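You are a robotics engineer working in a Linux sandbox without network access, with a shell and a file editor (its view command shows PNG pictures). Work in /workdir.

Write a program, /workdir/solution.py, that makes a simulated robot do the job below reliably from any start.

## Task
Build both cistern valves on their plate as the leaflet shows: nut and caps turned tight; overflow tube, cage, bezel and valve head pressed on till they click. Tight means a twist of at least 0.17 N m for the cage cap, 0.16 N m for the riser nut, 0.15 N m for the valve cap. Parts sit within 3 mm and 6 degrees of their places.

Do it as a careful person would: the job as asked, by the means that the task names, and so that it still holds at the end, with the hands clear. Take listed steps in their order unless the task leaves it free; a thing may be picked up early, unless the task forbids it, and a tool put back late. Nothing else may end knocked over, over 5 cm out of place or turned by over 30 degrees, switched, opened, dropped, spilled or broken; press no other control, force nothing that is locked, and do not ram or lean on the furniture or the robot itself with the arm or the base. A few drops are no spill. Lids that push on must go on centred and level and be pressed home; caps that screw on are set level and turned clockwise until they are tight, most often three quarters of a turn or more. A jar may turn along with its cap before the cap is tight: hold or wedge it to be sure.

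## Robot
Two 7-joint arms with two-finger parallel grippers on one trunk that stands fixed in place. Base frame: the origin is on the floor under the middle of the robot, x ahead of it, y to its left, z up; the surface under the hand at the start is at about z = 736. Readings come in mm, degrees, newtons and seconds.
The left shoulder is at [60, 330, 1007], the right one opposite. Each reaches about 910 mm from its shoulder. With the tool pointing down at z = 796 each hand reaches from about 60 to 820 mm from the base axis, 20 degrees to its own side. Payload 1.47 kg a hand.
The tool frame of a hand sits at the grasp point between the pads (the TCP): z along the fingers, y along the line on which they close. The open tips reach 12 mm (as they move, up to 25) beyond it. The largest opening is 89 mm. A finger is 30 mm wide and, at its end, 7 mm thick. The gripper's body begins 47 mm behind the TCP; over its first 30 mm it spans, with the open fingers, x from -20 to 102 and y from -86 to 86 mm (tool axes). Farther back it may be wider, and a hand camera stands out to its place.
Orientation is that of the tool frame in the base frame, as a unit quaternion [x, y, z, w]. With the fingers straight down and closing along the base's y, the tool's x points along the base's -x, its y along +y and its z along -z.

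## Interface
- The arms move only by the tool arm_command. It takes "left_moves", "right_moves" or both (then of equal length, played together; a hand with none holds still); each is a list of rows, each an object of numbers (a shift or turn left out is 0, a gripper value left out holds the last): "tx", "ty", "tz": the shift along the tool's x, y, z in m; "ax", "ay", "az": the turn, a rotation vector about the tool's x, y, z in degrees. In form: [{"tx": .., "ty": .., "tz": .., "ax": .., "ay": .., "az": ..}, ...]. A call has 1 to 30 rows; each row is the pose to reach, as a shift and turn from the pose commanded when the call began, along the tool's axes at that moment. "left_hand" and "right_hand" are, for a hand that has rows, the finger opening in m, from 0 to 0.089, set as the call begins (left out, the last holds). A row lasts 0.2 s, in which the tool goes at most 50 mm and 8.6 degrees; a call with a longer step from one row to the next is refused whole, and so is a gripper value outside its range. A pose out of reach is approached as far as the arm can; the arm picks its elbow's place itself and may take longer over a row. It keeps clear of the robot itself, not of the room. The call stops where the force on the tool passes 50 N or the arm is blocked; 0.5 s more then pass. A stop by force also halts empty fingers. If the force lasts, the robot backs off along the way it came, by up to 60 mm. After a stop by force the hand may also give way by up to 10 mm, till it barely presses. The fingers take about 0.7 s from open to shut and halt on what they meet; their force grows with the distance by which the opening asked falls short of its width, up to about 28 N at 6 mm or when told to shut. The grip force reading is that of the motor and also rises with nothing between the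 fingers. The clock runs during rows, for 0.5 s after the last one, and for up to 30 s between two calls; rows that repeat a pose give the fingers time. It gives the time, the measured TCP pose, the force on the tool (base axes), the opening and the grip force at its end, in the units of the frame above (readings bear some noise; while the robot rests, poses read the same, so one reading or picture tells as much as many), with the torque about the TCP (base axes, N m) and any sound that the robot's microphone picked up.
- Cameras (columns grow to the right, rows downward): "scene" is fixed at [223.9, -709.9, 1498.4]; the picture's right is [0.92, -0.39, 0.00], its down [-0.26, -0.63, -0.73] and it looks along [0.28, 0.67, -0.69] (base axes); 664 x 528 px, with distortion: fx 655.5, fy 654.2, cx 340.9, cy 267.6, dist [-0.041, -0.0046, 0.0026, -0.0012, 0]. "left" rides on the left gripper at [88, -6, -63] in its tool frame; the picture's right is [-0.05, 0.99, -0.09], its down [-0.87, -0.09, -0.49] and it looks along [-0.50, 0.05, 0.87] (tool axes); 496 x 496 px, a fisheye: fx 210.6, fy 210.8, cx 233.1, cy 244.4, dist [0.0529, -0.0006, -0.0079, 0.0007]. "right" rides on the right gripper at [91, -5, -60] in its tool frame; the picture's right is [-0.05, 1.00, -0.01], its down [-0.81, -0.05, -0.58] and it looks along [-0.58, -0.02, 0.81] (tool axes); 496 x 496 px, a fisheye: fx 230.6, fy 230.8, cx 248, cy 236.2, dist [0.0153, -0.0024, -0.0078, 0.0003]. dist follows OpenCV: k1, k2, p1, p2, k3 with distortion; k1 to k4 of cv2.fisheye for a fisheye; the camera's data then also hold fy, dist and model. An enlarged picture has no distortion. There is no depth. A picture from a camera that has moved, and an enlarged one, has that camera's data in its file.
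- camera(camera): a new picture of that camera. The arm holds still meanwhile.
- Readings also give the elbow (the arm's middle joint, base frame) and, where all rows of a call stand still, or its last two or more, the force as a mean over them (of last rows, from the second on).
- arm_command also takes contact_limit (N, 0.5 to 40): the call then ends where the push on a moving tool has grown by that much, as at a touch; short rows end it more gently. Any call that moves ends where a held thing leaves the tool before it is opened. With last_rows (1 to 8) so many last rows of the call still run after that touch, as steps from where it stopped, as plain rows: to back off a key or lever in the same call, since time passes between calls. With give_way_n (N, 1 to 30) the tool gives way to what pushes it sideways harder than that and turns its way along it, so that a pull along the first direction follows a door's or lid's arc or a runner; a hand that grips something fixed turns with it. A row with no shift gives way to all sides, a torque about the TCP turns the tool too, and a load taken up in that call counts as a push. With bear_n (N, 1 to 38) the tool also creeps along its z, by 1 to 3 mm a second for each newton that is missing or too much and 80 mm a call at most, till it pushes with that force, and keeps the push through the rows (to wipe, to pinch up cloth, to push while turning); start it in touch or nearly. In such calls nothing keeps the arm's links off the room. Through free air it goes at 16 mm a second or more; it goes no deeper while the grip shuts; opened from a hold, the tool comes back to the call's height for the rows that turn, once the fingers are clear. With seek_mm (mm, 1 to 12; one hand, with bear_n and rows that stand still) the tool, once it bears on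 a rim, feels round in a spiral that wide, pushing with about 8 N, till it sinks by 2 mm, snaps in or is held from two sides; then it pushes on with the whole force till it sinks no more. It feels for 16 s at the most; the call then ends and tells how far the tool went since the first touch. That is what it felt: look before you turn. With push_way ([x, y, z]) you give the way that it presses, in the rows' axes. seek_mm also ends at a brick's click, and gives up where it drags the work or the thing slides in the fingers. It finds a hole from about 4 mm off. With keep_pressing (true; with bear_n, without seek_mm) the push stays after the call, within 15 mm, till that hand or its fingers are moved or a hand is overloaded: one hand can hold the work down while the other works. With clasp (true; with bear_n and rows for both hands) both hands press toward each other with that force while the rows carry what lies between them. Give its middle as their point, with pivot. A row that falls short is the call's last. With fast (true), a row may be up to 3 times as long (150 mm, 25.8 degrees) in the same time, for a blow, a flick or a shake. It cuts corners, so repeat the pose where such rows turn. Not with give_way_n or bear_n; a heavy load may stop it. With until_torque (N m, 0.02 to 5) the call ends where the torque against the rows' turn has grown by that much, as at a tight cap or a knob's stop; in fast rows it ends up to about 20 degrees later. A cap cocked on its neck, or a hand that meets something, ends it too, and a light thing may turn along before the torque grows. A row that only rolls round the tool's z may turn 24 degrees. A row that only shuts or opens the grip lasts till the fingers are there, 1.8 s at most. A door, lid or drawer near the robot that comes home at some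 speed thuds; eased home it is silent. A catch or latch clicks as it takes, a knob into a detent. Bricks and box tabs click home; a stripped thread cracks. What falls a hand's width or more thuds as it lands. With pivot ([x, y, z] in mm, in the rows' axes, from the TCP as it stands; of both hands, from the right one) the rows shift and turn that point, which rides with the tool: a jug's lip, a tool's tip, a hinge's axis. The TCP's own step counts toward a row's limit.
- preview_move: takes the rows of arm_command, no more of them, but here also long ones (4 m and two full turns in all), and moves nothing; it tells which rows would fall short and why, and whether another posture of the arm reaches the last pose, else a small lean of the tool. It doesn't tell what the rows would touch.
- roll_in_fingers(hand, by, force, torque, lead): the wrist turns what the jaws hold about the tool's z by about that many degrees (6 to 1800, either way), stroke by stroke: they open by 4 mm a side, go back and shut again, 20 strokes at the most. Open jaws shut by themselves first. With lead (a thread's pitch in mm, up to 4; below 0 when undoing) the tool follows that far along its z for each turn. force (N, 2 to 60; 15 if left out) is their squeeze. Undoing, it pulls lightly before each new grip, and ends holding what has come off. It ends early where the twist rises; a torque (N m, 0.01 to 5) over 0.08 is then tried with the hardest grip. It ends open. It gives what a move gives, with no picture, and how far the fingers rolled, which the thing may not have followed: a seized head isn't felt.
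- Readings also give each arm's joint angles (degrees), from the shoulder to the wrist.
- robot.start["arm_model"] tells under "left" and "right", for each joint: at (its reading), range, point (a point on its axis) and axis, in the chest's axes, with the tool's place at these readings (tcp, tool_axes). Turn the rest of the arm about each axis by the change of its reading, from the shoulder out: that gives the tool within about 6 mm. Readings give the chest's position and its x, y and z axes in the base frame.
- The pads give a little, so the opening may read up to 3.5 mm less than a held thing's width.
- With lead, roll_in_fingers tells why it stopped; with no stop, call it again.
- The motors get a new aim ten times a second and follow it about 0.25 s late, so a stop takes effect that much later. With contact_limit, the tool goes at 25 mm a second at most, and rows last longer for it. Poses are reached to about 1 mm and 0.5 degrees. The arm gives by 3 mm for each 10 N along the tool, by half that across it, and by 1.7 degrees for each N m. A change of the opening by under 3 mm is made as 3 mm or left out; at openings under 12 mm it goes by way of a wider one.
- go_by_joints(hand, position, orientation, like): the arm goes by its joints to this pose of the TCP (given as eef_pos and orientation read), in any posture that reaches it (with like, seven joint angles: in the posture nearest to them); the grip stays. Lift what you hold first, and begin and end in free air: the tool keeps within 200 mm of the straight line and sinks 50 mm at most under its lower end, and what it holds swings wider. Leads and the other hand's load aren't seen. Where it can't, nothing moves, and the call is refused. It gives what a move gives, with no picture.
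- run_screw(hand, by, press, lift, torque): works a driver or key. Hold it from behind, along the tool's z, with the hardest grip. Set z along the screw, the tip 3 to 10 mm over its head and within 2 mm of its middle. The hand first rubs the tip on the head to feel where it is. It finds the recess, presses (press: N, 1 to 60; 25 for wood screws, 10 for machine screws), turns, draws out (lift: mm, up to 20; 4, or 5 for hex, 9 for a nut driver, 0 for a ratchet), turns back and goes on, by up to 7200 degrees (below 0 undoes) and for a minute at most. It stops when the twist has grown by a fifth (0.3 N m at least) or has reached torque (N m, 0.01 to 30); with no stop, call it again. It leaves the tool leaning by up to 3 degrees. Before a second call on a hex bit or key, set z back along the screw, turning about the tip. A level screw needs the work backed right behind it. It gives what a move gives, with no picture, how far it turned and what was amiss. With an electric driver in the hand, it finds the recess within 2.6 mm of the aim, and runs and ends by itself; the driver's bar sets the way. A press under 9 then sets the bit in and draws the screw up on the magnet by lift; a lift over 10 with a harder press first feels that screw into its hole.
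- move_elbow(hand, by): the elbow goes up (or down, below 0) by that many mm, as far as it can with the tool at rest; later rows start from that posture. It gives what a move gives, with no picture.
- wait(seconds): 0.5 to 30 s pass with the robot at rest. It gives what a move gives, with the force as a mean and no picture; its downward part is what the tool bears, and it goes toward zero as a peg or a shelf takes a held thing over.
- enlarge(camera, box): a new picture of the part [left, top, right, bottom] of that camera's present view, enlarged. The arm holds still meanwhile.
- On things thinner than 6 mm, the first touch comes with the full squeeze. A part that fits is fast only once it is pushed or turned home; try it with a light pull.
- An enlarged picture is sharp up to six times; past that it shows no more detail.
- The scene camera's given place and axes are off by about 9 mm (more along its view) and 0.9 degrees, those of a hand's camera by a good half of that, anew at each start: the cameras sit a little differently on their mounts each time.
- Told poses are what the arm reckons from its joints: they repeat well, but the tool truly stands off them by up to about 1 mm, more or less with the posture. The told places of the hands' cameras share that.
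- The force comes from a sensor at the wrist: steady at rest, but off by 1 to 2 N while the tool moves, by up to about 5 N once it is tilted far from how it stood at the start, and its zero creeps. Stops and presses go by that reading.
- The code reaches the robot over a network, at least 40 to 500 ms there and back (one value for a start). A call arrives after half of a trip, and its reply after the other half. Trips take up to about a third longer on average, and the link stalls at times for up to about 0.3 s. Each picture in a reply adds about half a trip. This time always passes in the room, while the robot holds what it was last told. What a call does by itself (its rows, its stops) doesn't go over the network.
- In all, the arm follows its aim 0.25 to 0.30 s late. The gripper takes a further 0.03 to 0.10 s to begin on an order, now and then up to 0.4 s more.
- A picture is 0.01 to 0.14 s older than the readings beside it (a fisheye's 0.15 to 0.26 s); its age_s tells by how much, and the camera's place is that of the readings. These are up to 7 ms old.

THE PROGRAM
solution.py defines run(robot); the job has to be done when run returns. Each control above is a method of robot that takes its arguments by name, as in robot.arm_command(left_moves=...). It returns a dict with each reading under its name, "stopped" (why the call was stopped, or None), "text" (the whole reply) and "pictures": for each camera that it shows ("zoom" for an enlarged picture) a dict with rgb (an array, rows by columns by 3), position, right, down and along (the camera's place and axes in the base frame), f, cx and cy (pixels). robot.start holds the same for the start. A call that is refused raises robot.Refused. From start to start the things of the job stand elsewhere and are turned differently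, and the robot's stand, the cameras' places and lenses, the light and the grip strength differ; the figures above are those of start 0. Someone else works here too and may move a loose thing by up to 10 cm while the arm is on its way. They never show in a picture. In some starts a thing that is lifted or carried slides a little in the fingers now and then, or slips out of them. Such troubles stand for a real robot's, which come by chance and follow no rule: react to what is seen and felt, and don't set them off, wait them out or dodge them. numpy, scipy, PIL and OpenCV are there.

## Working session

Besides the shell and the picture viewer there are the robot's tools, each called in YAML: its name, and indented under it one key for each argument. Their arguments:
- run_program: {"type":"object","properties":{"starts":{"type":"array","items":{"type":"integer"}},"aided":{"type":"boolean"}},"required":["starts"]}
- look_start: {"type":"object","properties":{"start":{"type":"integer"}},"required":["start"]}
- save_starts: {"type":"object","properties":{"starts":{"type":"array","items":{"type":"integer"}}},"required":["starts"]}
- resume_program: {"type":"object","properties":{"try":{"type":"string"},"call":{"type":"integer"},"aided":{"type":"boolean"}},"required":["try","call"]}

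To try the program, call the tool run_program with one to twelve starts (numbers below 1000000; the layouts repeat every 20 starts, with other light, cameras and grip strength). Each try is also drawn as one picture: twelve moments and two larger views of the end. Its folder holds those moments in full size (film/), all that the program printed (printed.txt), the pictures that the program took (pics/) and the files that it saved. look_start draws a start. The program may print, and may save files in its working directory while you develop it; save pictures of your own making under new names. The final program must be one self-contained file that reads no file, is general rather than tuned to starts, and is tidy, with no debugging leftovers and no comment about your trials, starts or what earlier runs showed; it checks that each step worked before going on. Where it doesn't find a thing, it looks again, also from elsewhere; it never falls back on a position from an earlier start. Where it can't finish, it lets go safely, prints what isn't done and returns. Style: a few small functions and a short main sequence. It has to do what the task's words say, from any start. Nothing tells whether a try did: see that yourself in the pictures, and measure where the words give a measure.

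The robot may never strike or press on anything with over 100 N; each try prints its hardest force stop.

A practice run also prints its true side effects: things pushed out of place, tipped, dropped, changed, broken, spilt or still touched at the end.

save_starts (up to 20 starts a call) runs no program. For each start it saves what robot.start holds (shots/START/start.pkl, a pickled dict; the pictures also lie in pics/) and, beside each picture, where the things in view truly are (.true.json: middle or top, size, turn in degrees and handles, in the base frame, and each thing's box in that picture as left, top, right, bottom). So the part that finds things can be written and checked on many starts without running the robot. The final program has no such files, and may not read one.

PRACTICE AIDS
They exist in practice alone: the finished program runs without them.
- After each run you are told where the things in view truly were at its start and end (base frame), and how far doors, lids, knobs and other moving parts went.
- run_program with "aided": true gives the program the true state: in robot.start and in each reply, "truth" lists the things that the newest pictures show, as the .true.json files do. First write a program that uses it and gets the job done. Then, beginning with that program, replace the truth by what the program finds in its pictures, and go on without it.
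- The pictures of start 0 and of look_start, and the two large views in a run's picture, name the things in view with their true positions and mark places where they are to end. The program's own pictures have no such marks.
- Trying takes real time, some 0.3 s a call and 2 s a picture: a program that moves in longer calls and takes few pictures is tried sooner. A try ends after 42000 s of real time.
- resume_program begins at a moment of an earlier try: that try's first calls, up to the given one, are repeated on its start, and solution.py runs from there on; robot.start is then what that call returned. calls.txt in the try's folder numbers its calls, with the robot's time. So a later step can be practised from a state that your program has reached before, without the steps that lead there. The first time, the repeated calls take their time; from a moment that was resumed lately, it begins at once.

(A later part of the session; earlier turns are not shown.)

```bash
cd /workdir && ls && ls dev runs && cat dev/base0.py && cat solution.py | tail -50
```

```text
dev
mont.py
pics
runs
shots
solution.py
start0
truth.py
dev:
base0.py
cal0.py
cal1.pkl
core0.py
fitprof.py
prof0.py
stitch0.py
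view.py

runs:
002_start9
003_start1
004_start1
005_start1
006_start1
007_start1
008_start0
008_start7
009_start0
009_start1
009_start2
009_start3
009_start4
009_start5
009_start6
009_start7
009_start8
009_start9
import time, pickle
import numpy as np
import cv2
from scipy.spatial.transform import Rotation as Rot

def down(yaw=0.0, tilt=0.0):
    return (Rot.from_euler('z', yaw, degrees=True) * Rot.from_euler('y', 180 + tilt, degrees=True)).as_matrix()

class Arm:
    def __init__(s, robot, name):
        s.robot, s.name = robot, name
        r = robot.start
        if name+'_eef_pos' not in r: r = robot.wait(seconds=0.5)
        s.read(r)
    def read(s, r):
        n = s.name
        s.r = r
        s.p = np.array(r[n + '_eef_pos'], float)
        s.R = Rot.from_quat(r[n + '_orientation']).as_matrix()
        s.f = np.array(r[n + '_force'], float)
        s.w = r[n + '_grip_width']
        return r
    def rows(s, p, R, step=45., turn=8.):
        d = s.R.T @ (np.array(p, float) - s.p)
        v = Rot.from_matrix(s.R.T @ R).as_rotvec(degrees=True)
        n = max(1, int(np.ceil(max(np.linalg.norm(d) / step, np.linalg.norm(v) / turn))))
        return [dict(zip(('tx', 'ty', 'tz', 'ax', 'ay', 'az'), map(float, [*(d * k / n / 1000), *(v * k / n)]))) for k in range(1, n + 1)]
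    def move(s, p=None, R=None, grip=None, step=45., hold=0, **kw):
        p = s.p if p is None else p
        R = s.R if R is None else R
        while True:
            rows = s.rows(p, R, step)
            rows += [rows[-1]] * hold
            a = {s.name + '_moves': rows[:30]}
            if grip is not None: a[s.name + '_hand'] = grip / 1000
            r = s.read(s.robot.arm_command(**a, **kw))
            if len(rows) <= 30 or r['stopped']: return r
    def raw(s, rows, grip=None, **kw):
        a = {s.name + '_moves': rows}
        if grip is not None: a[s.name + '_hand'] = grip / 1000
        return s.read(s.robot.arm_command(**a, **kw))
    def jump(s,p,R,like=None):
        kw={} if like is None else dict(like=list(map(float,like)))
        return s.read(s.robot.go_by_joints(hand=s.name,position=[float(v) for v in p],orientation=[float(v) for v in Rot.from_matrix(R).as_quat()],**kw))
    @property
    def q(s): return s.r[s.name+'_joint angles']

def unit(v):
    v=np.array(v,float); return v/np.linalg.norm(v)
def axes(c): return np.array([c['right'],c['down'],c['along']]).T
def lens(c,X):
    X=np.atleast_2d(X); d=c.get('dist')
    if c.get('model')=='fisheye':
        r=np.hypot(X[:,0],X[:,1]); t=np.arctan2(r,X[:,2])
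        k=t*(1+d[0]*t**2+d[1]*t**4+d[2]*t**6+d[3]*t**8)/np.maximum(r,1e-9)
        u=X[:,:2]*k[:,None]
    else:
        u=X[:,:2]/X[:,2:]
        if d is not None:
            r2=(u**2).sum(1,keepdims=True); u=u*(1+d[0]*r2+d[1]*r2**2)
    return u*[c['f'],c.get('fy',c['f'])]+[c['cx'],c['cy']]
def zoom_scene(robot,c,P,rad):
    X=(np.array(P)-c['position'])@axes(c); u=lens(c,X)[0]; h=rad/X[2]*c['f']
    return robot.enlarge(camera='scene',box=[max(0,int(u[0]-h*1.25)),max(0,int(u[1]-h)),min(664,int(u[0]+h*1.25)),min(528,int(u[1]+h))])['pictures']['zoom']
class Eye:
    def __init__(s,arm):
        s.arm=arm; c=s.c=arm.robot.camera(camera=arm.name)['pictures'][arm.name]
        s.R=arm.R.T@axes(c); s.p=arm.R.T@(c['position']-arm.p)
    def zoom(s,P,rad):
        a=s.arm
        X=s.R.T@(a.R.T@(np.array(P)-a.p)-s.p); u=lens(s.c,X)[0]; h=rad/np.linalg.norm(X)*s.c['f']
        b=np.clip([u[0]-h,u[1]-h,u[0]+h,u[1]+h],0,496)
        z=a.robot.enlarge(camera=a.name,box=[int(v) for v in b])['pictures']['zoom']
        z['tp'],z['tR'],z['arm'],z['w']=a.p,a.R,a.name,a.w
        return z
def frame(z=None,x=None,y=None):
    z=unit(z)
    if x is not None:
        y=unit(np.cross(z,x)); x=np.cross(y,z)
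    else:
        x=unit(np.cross(y,z)); y=np.cross(z,x)
    return np.array([x,y,z]).T
SH={'left':np.array([60,330.]),'right':np.array([60,-330.])}
def ori(phi,lean=(0,0)):
    """camera side at azimuth phi; lean = rotation vector (deg) about base x,y"""
    return Rot.from_rotvec([lean[0],lean[1],0],degrees=True).as_matrix()@down(phi+180)
def az(a,p): d=np.array(p[:2])-SH[a.name]; return np.degrees(np.arctan2(d[1],d[0]))
def split(a,p,R):
    z=R[:,2]; ax=np.cross([0,0,-1.],z); s=np.linalg.norm(ax)
    lean=ax/max(s,1e-9)*np.degrees(np.arctan2(s,-z[2]))
    x=Rot.from_rotvec(-lean,degrees=True).apply(R[:,0]); phi=np.degrees(np.arctan2(x[1],x[0]))
    return az(a,p)+(phi-az(a,p)+180)%360-180,lean[:2]
def glide(a,p=None,R=None,grip=None,**kw):
    p=a.p if p is None else np.array(p,float); R=a.R if R is None else R
    f0,l0=split(a,a.p,a.R); f1,l1=split(a,p,R); p0=a.p
    n=max(1,int(np.ceil(max(np.linalg.norm(p-p0)/45,(abs(f1-f0)+np.linalg.norm(l1-l0))/7.8))))
    W=[(p0+(p-p0)*k/n,ori(f0+(f1-f0)*k/n,l0+(l1-l0)*k/n)) for k in range(1,n+1)]
    for i in range(0,n,20):
        rows=[dict(zip(('tx','ty','tz','ax','ay','az'),map(float,[*(a.R.T@(q-a.p)/1000),*Rot.from_matrix(a.R.T@Q).as_rotvec(degrees=True)]))) for q,Q in W[i:i+20]]
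        r=a.raw(rows+[rows[-1]],grip,**kw)
        if r['stopped']: print('STOP',r['stopped']); break
    if np.linalg.norm(a.p-p)>3: print('short',a.name,p,a.p,a.q)
    return r
def reach(w): return 12+np.sqrt(55**2-(35.465-(88.9-w)/2)**2)-42.04
def hor(deg): return np.array([np.cos(np.radians(deg)),np.sin(np.radians(deg)),0])
UP=np.array([0,0,1.])
def frame(z=None,x=None,y=None):
    z=unit(z)
    if x is not None:
        y=unit(np.cross(z,x)); x=np.cross(y,z)
    else:
        x=unit(np.cross(y,z)); y=np.cross(z,x)
    return np.array([x,y,z]).T
SH={'left':np.array([60,330.]),'right':np.array([60,-330.])}
def ori(phi,lean=(0,0)):
    """camera side at azimuth phi; lean = rotation vector (deg) about base x,y"""
    return Rot.from_rotvec([lean[0],lean[1],0],degrees=True).as_matrix()@down(phi+180)
def az(a,p): d=np.array(p[:2])-SH[a.name]; return np.degrees(np.arctan2(d[1],d[0]))
def split(a,p,R):
    z=R[:,2]; ax=np.cross([0,0,-1.],z); s=np.linalg.norm(ax)
    lean=ax/max(s,1e-9)*np.degrees(np.arctan2(s,-z[2]))
    x=Rot.from_rotvec(-lean,degrees=True).apply(R[:,0]); phi=np.degrees(np.arctan2(x[1],x[0]))
    return az(a,p)+(phi-az(a,p)+180)%360-180,lean[:2]
def glide(a,p=None,R=None,grip=None,**kw):
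    p=a.p if p is None else np.array(p,float); R=a.R if R is None else R
    f0,l0=split(a,a.p,a.R); f1,l1=split(a,p,R); p0=a.p
    n=max(1,int(np.ceil(max(np.linalg.norm(p-p0)/45,(abs(f1-f0)+np.linalg.norm(l1-l0))/7.8))))
    W=[(p0+(p-p0)*k/n,ori(f0+(f1-f0)*k/n,l0+(l1-l0)*k/n)) for k in range(1,n+1)]
    for i in range(0,n,20):
        rows=[dict(zip(('tx','ty','tz','ax','ay','az'),map(float,[*(a.R.T@(q-a.p)/1000),*Rot.from_matrix(a.R.T@Q).as_rotvec(degrees=True)]))) for q,Q in W[i:i+20]]
        r=a.raw(rows+[rows[-1]],grip,**kw)
        if r['stopped']: print('STOP',r['stopped']); break
    if np.linalg.norm(a.p-p)>3: print('short',a.name,p,a.p,a.q)
    return r
def reach(w): return 12+np.sqrt(55**2-(35.465-(88.9-w)/2)**2)-42.04
def hor(deg): return np.array([np.cos(np.radians(deg)),np.sin(np.radians(deg)),0])
UP=np.array([0,0,1.])
def run(robot):
    L,R=Arm(robot,'left'),Arm(robot,'right')
    out=[]
    glide(R,[350,-450,1075],ori(0))
    for a,sg in ((L,1),(R,-1)):
        e=Eye(a)
        for x,y in ((400,140),(670,140),(670,440),(400,440)):
            C=np.array([x,y*sg,1170.])
            F=ori(0,hor(90)*-18)
            glide(a,C-F@e.p,F); a.read(robot.wait(seconds=.5))
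            tiles=[]
            for u in (-165,-55,55):
                for v in (-175,-60):
                    b=[e.c['cx']+u-3,e.c['cy']+v,e.c['cx']+u+113,e.c['cy']+v+116]
                    tiles.append(robot.enlarge(camera=a.name,box=[int(t) for t in b])['pictures']['zoom'])
            out.append(dict(arm=a.name,tp=a.p,tR=a.R,tiles=tiles,q=a.q))
        glide(a,[250,450*sg,1000],ori(0))
    out.append(dict(leaf=zoom_scene(robot,robot.start['pictures']['scene'],[850,-30,860],230)))
    pickle.dump(out,open('survey.pkl','wb'))
```

```bash
cd /workdir && cat dev/core0.py && cat dev/prof0.py && cat dev/cal0.py && cat dev/stitch0.py && cat dev/view.py && cat truth.py
```

```text
import numpy as np, cv2
from scipy.spatial.transform import Rotation as Rot
UP=np.array([0,0,1.])
def unit(v):
    v = np.asarray(v, float)
    return v / np.maximum(np.linalg.norm(v, axis=-1, keepdims=True), 1e-9)
def turn(v): return Rot.from_rotvec(v, degrees=True).as_matrix()
def frame(z,x):
    z=unit(z); y=unit(np.cross(z,x)); return np.array([np.cross(y,z),y,z]).T

class Shape:
    def __init__(self, *profiles):
        loops=[]
        for profile in profiles:
            P = np.array([p[:2] for p in profile], float); out=[]
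            for a, b, c, p in zip(np.roll(P,1,0), P, np.roll(P,-1,0), profile):
                out += [b + p[2]*unit(a-b), b + p[2]*unit(c-b)] if len(p)>2 else [b]
            loops.append(np.array(out))
        self.corner=np.vstack(loops)
        self.side=np.vstack([np.roll(l,-1,0)-l for l in loops])
        self.after=unit(self.side)[:,::-1]*[1,-1]
        self.before=unit(np.vstack([l-np.roll(l,1,0) for l in loops]))[:,::-1]*[1,-1]
        self.radius,self.height=self.corner.max(0)
    def hidden(self,P,eye):
        d=unit(eye-P)[:,None]; P=P[:,None]
        (r0,z0),(dr,dz)=self.corner.T,self.side.T
        dz=np.where(abs(dz)<1e-2,1e-2,dz); k=dr/dz
        r=r0+k*(P[...,2]-z0)
        a=d[...,0]**2+d[...,1]**2-(k*d[...,2])**2
        b=P[...,0]*d[...,0]+P[...,1]*d[...,1]-r*k*d[...,2]
        disc=b*b-a*(P[...,0]**2+P[...,1]**2-r*r)
        t=(-b+np.sqrt(abs(disc))*np.array([1,-1])[:,None,None])/(a+1e-12)
        u=(P[...,2]+t*d[...,2]-z0)/dz
        return ((disc>0)&(t>.3)&(u>0)&(u<1)).any((0,2))
    def outline(self,d,h,n=48):
        th=np.arange(n)*2*np.pi/n; c,s=np.cos(th),np.sin(th)
        r,z=self.corner.T[...,None]
        fa,fb=[m[:,:1]*(d*c-r)+m[:,1:]*(h-z)>0 for m in (self.before,self.after)]
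        i,j=np.nonzero((fa|fb)&(r>0))
        P=np.c_[r[i,0]*c[j],r[i,0]*s[j],z[i,0]]; T=np.c_[-s[j],c[j],0*j]; rim=(fa^fb)[i,j]
        L=np.linalg.norm(self.side,axis=1); cnt=np.where(self.after[:,0]>.3,(L*n/120).astype(int),0)
        i=np.repeat(np.arange(len(L)),cnt); u=np.concatenate([(np.arange(k)+.5)/max(k,1) for k in cnt])
        r,z=(self.corner[i]+u[:,None]*self.side[i]).T
        c=(r-self.after[i,1]/self.after[i,0]*(h-z))/max(d,1e-6); ok=abs(c)<1
        r,z,c,(dr,dz)=r[ok],z[ok],c[ok],self.side[i[ok]].T
        for s in (np.sqrt(1-c*c),-np.sqrt(1-c*c)):
            P=np.r_[P,np.c_[r*c,r*s,z]]; T=np.r_[T,unit(np.c_[dr*c,dr*s,dz])]; rim=np.r_[rim,np.ones(len(c),bool)]
        ok=~self.hidden(P,np.array([d,0,h]))
        return P[ok],T[ok],rim[ok]

class Body:
    def __init__(self,shape,foot,axis=UP,scale=1.): self.shape,self.foot,self.axis,self.scale=shape,np.array(foot,float),unit(axis),scale
    def outline(self,eye,n=48):
        F=frame(self.axis,eye-self.foot+1e-6); d,_,h=(eye-self.foot)@F/self.scale
        P,T,rim=self.shape.outline(d,h,n)
        P=self.foot+self.scale*P@F.T; T=T@F.T
        return P,T,unit(np.cross(P-eye,T)),rim

class View:
    def __init__(self,c):
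        self.eye=np.array(c['position']); self.axes=np.array([c['right'],c['down'],c['along']]).T
        self.f=c['f']; self.c=np.array([c['cx'],c['cy']])-.5; self.rgb=c['rgb']
        self.img=cv2.GaussianBlur(c['rgb'].astype('f'),(0,0),.8)
    def project(self,P):
        X=(P-self.eye)@self.axes; return X[...,:2]/X[...,2:]*self.f+self.c
    def sample(self,P):
        return cv2.remap(self.img,self.project(P).astype('f'),None,cv2.INTER_LINEAR,borderValue=(np.nan,)*3)
    def edges(self,P,T,N,span):
        px=np.median((P-self.eye)@self.axes[:,2])/self.f
        step=max(span/8,.6*px); t=np.arange(-9,10)*step
        Q=P[:,None]+t[:,None]*N[:,None]
        v=sum(self.sample(Q+k*T[:,None]) for k in (-.6,0,.6))/3
        g=np.nan_to_num(np.linalg.norm(v[:,2:]-v[:,:-2],axis=2)/(v.mean((1,2))[:,None]+25))
        a,b,c=g[:,:-2],g[:,1:-1],g[:,2:]
        k=(((b>=a)&(b>=c))*b*np.exp(-.5*(t[2:-2]/span/.7)**2)).argmax(1); i=np.arange(len(P))
        a,b,c=a[i,k],b[i,k],c[i,k]
        return t[2:-2][k]+step*np.clip(.5*(c-a)/(2*b-a-c+1e-9),-1,1),b*(b>=np.maximum(a,c))

def fit(body,views,sig,spans=(3,2,1.2,.8,.5,.5)):
    b=Body(body.shape,body.foot,body.axis,body.scale); tot=np.zeros(7); sig=np.array(sig,float)+1e-6
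    for span in spans:
        H=np.diag(1/sig**2); g=-tot/sig**2
        for v in views:
            P,T,N,rim=b.outline(v.eye); t,e=v.edges(P,T,N,span)
            w=np.minimum(e/.08,1)**2*np.where(rim,1,.15)/(1+(t/span*3)**2)**2/.5**2
            J=np.c_[N,np.radians(np.cross(P-b.foot,N)),((P-b.foot)*N).sum(1)]
            H+=J.T*w@J; g+=J.T@(w*t)
        x=np.linalg.solve(H,g); tot+=x
        b=Body(b.shape,b.foot+x[:3],turn(x[3:6])@b.axis,b.scale*(1+x[6]))
    return b
def draw(v,bodies,k=1):
    im=cv2.resize((255*(v.rgb[...,::-1]/255)**.7).astype('u1'),None,fx=k,fy=k,interpolation=cv2.INTER_AREA if k<1 else cv2.INTER_CUBIC)
    for b in bodies:
        P,T,N,rim=b.outline(v.eye)
        for u,r in zip((v.project(P)+.5)*k-.5,rim): cv2.circle(im,tuple((u*16).astype(int)),12,(0,255,0) if r else (255,0,255),-1,cv2.LINE_AA,4)
    return im
def ring(a,b,h,c=.8): return [[(a,0,c),(b,0,c),(b,h,c),(a,h,c)]]
PROF={
'grit filter':[[(0,0),(5.8,0,.8),(5.8,11.3),(8.1,11.3,.6),(8.1,21,.6),(0,21)]],
'fill float':ring(13,26,40.3,1.2),
'ring button':ring(11.5,19.3,23),
'riser nut':[[(16,0,.8),(19.6,0,.5),(19.6,23,1),(13,23,.6),(13,19,.5),(16,19)]],
'cage cap':[[(21,0,.8),(25,0,.5),(25,14.3,.6),(13.5,14.3),(13.5,24,1),(7,24,.5),(7,11,.3),(21,11)]],
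'valve cap':[[(18.5,0,.8),(22,0,.5),(22,17,.8),(0,17),(0,14),(18.5,14)]],
'valve head':[[(13,0,.8),(16.2,0,.5),(16.2,14),(18,16),(18,30,.6),(14.7,30,.8),(14.7,17),(0,17),(0,13),(13,13)]],
'button bezel':[[(14.5,0,.8),(17.5,0,.5),(17.5,10),(23.2,12.5),(23.2,26),(23.7,26),(23.7,29,.8),(20.5,29,.8),(20.5,14),(14.5,14)]],
'diaphragm':[[(0,0),(14.5,0,.8),(14.5,4,.8),(6,4),(6,15.3,.5),(0,15.3)]],
'float stop':ring(13,16.4,13.3),
'half flush float':ring(14.5,21.2,25),
'full flush float':ring(14.5,21.2,17.2),
'float spacer':ring(14.5,17.3,17.2),
'outlet seal':[[(10.5,0,.3),(28,0,.8),(28,3.8,.8),(14.5,3.8),(14.5,17.2,.5),(10.5,17.2,1)]],
'centre button':[[(0,0),(10.5,0,.8),(10.5,26.3,1.5),(0,26.3)]],
'cone washer':[[(10.2,0,.5),(14.5,0,.3),(14.5,3),(12.5,7.7),(10.2,7.7,.3)]],
'riser pipe':[[(10.2,0,.8),(14.8,0,.4),(14.8,3,.4),(12,3),(12,90.4,.6),(10.2,90.4,.3)]],
'overflow tube':[[(7,0,.3),(9.7,0,.8),(9.7,11),(13.4,11,.4),(13.4,23),(18.3,23,.4),(18.3,26,.4),(13.4,26),(13.4,104,.8),(11.5,104,.3),(11.5,14),(7,14)]],
'valve cage':[[(34,0,.8),(37.5,0,.4),(37.5,12,.4),(34,12,.4)],[(22.5,40,.3),(25,40,.4),(25,100),(20.5,106),(20.5,117.3,.6),(17.5,117.3,.4),(17.5,104),(22.5,98)]],
'seat':[[(19.2,0),(37,0),(37,5,.8),(33,5),(33,16,.8),(29.5,16,.8),(29.5,6),(19.2,6,.3)]],
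'inlet':[[(0,0),(15.3,0),(15.3,17,.8),(9.3,17),(9.3,50,.8),(6.8,50,.6),(6.8,30),(0,30)]],
}
from view import *
from scipy.optimize import least_squares
from scipy.spatial.transform import Rotation as Rot
from scipy.ndimage import map_coordinates
def hole(c):
    g=cv2.GaussianBlur(c['rgb'].astype('f').mean(2),(0,0),1.0)
    best=None
    m=(g<0.55*np.percentile(g[120:380,120:380],80)).astype('u1')
    for k in cv2.findContours(m,cv2.RETR_LIST,cv2.CHAIN_APPROX_NONE)[0]:
        if len(k)<150: continue
        e=cv2.fitEllipse(k); A=cv2.contourArea(k)
        if abs(A/(np.pi*e[1][0]*e[1][1]/4)-1)<.02 and np.hypot(e[0][0]-248,e[0][1]-248)<120 and (best is None or A<best[0]): best=(A,k[::4,0].astype(float),np.array(e[0]))
    if best is None: return None
    P=best[1]; n=P-best[2]; n/=np.linalg.norm(n,axis=1)[:,None]
    t=np.arange(-4,4,.1); Q=P[:,None]+t[:,None]*n[:,None]
    v=map_coordinates(g,[Q[...,1],Q[...,0]],order=3); d=np.gradient(v,axis=1)
    return P+t[d.argmax(1)][:,None]*n
def fix(c,x):
    c=dict(c); A=axes(c); c['position']=c['position']+A@x[:3]; A=A@Rot.from_rotvec(x[3:6],degrees=True).as_matrix()
    c['right'],c['down'],c['along']=A.T; return c
def plane(c,P,z,off=.5):
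    d=np.c_[(P[:,0]+off-c['cx'])/c['f'],(P[:,1]+off-c['cy'])/c['f'],np.ones(len(P))]@axes(c).T
    return c['position']+d*((z-c['position'][2])/d[:,2:])
if __name__=='__main__':
  o=pickle.load(open('../runs/006_start1/views.pkl','rb'))
  X={}
  for arm in ('left','right'):
    V=[(c,hole(c)) for c in o if c['name']=='seat' and c['arm']==arm]; V=[v for v in V if v[1] is not None]
    for off in (0,.5):
        def res(x): return np.concatenate([np.linalg.norm(plane(fix(c,x),P,x[8],off)[:,:2]-x[6:8],axis=1)-x[9] for c,P in V])
        s=least_squares(res,[0]*6+[508,23,745,20.],loss='soft_l1',f_scale=.3); x=s.x
        print(arm,off,len(V),x.round(2),res(x).std())
    X[arm]=x
    for c,P in V:
        Q=plane(fix(c,x),P,x[8])[:,:2]
        y=least_squares(lambda y:np.linalg.norm(Q-y[:2],axis=1)-y[2],x[[6,7,9]])
        print((y.x-x[[6,7,9]]).round(2),y.fun.std().round(3),c['q'],(c['tR'].T@(c['position']-c['tp'])).round(1),Rot.from_matrix(c['tR'].T@axes(c)).as_rotvec(degrees=True).round(2))
  pickle.dump(X,open('cal1.pkl','wb'))
from core0 import *
import pickle
def stitch(tiles,z,half=420,px=.6):
    V=[View(t) for t in tiles]; eye=V[0].eye; n=int(2*half/px)
    g=(np.arange(n)-(n-1)/2)*px
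    P=np.stack([eye[0]-g[:,None]+0*g,eye[1]-g+0*g[:,None],np.full((n,n),z)],-1).astype('f')
    acc=np.zeros((n,n,3),'f'); W=np.zeros((n,n),'f')
    for v in V:
        u=v.project(P).astype('f'); w=np.clip(247-abs(u-247.5).max(2),0,20)
        acc+=cv2.remap(v.rgb,u,None,cv2.INTER_LINEAR)*w[...,None]; W+=w
    return (acc/(W[...,None]+1e-6)).astype('u1')
if __name__=='__main__':
    from view import tile
    o=pickle.load(open('../runs/008_start7/survey.pkl','rb'))
    print([t['f'] for t in o[0]['tiles']])
    cv2.imwrite('/tmp/a.png',stitch(o[0]['tiles'],730)[...,::-1])
    cv2.imwrite('/tmp/b.png',tile([cv2.resize(stitch(o[i]['tiles'],730)[...,::-1],(496,496),interpolation=cv2.INTER_AREA) for i in (1,3,5,6,8)]+[o[4]['leaf']['rgb'][...,::-1]],3))
import numpy as np, cv2, pickle
def axes(c): return np.array([c['right'],c['down'],c['along']]).T
def rect(c,O,U,V,ur,vr,k=4,grid=10,lab=True):
    us=np.arange(ur[0],ur[1],1/k); vs=np.arange(vr[0],vr[1],1/k)
    uu,vv=np.meshgrid(us,vs)
    X=(O+uu[...,None]*U+vv[...,None]*V-c['position'])@axes(c)
    im=cv2.remap(c['rgb'],(X[...,0]/X[...,2]*c['f']+c['cx']-.5).astype('f'),(X[...,1]/X[...,2]*c['f']+c['cy']-.5).astype('f'),cv2.INTER_CUBIC)
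    im=(255*(im/255.)**.7).astype('u1')[...,::-1].copy()
    ov=im.copy()
    if grid:
      for u in range(int(np.ceil(ur[0]/grid))*grid,int(ur[1]),grid):
        x=int(round((u-ur[0])*k)); cv2.line(ov,(x,0),(x,9999),(0,255,255) if u else (0,0,255)); cv2.putText(im,str(u),(x+1,10),0,.35,(0,0,0));cv2.putText(ov,str(u),(x+1,10),0,.35,(0,0,0))
      for v in range(int(np.ceil(vr[0]/grid))*grid,int(vr[1]),grid):
        y=int(round((v-vr[0])*k)); cv2.line(ov,(0,y),(9999,y),(0,255,255) if v else (0,0,255)); cv2.putText(im,str(v),(0,y-1),0,.35,(0,0,0));cv2.putText(ov,str(v),(0,y-1),0,.35,(0,0,0))
    return cv2.addWeighted(im,.7,ov,.3,0)
def tile(ims,cols):
    h=max(i.shape[0] for i in ims);w=max(i.shape[1] for i in ims)
    M=np.zeros((h*((len(ims)+cols-1)//cols),w*cols,3),'u1')
    for k,i in enumerate(ims): M[(k//cols)*h:(k//cols)*h+i.shape[0],(k%cols)*w:(k%cols)*w+i.shape[1]]=i
    return M
import json
def truth(s):
    d={}
    for c in ['scene','left','right']:
        for t in json.load(open(f'/workdir/shots/{s}/pics/000_{c}.true.json'))['things']:
            d[t['name']]=t
    return d
```

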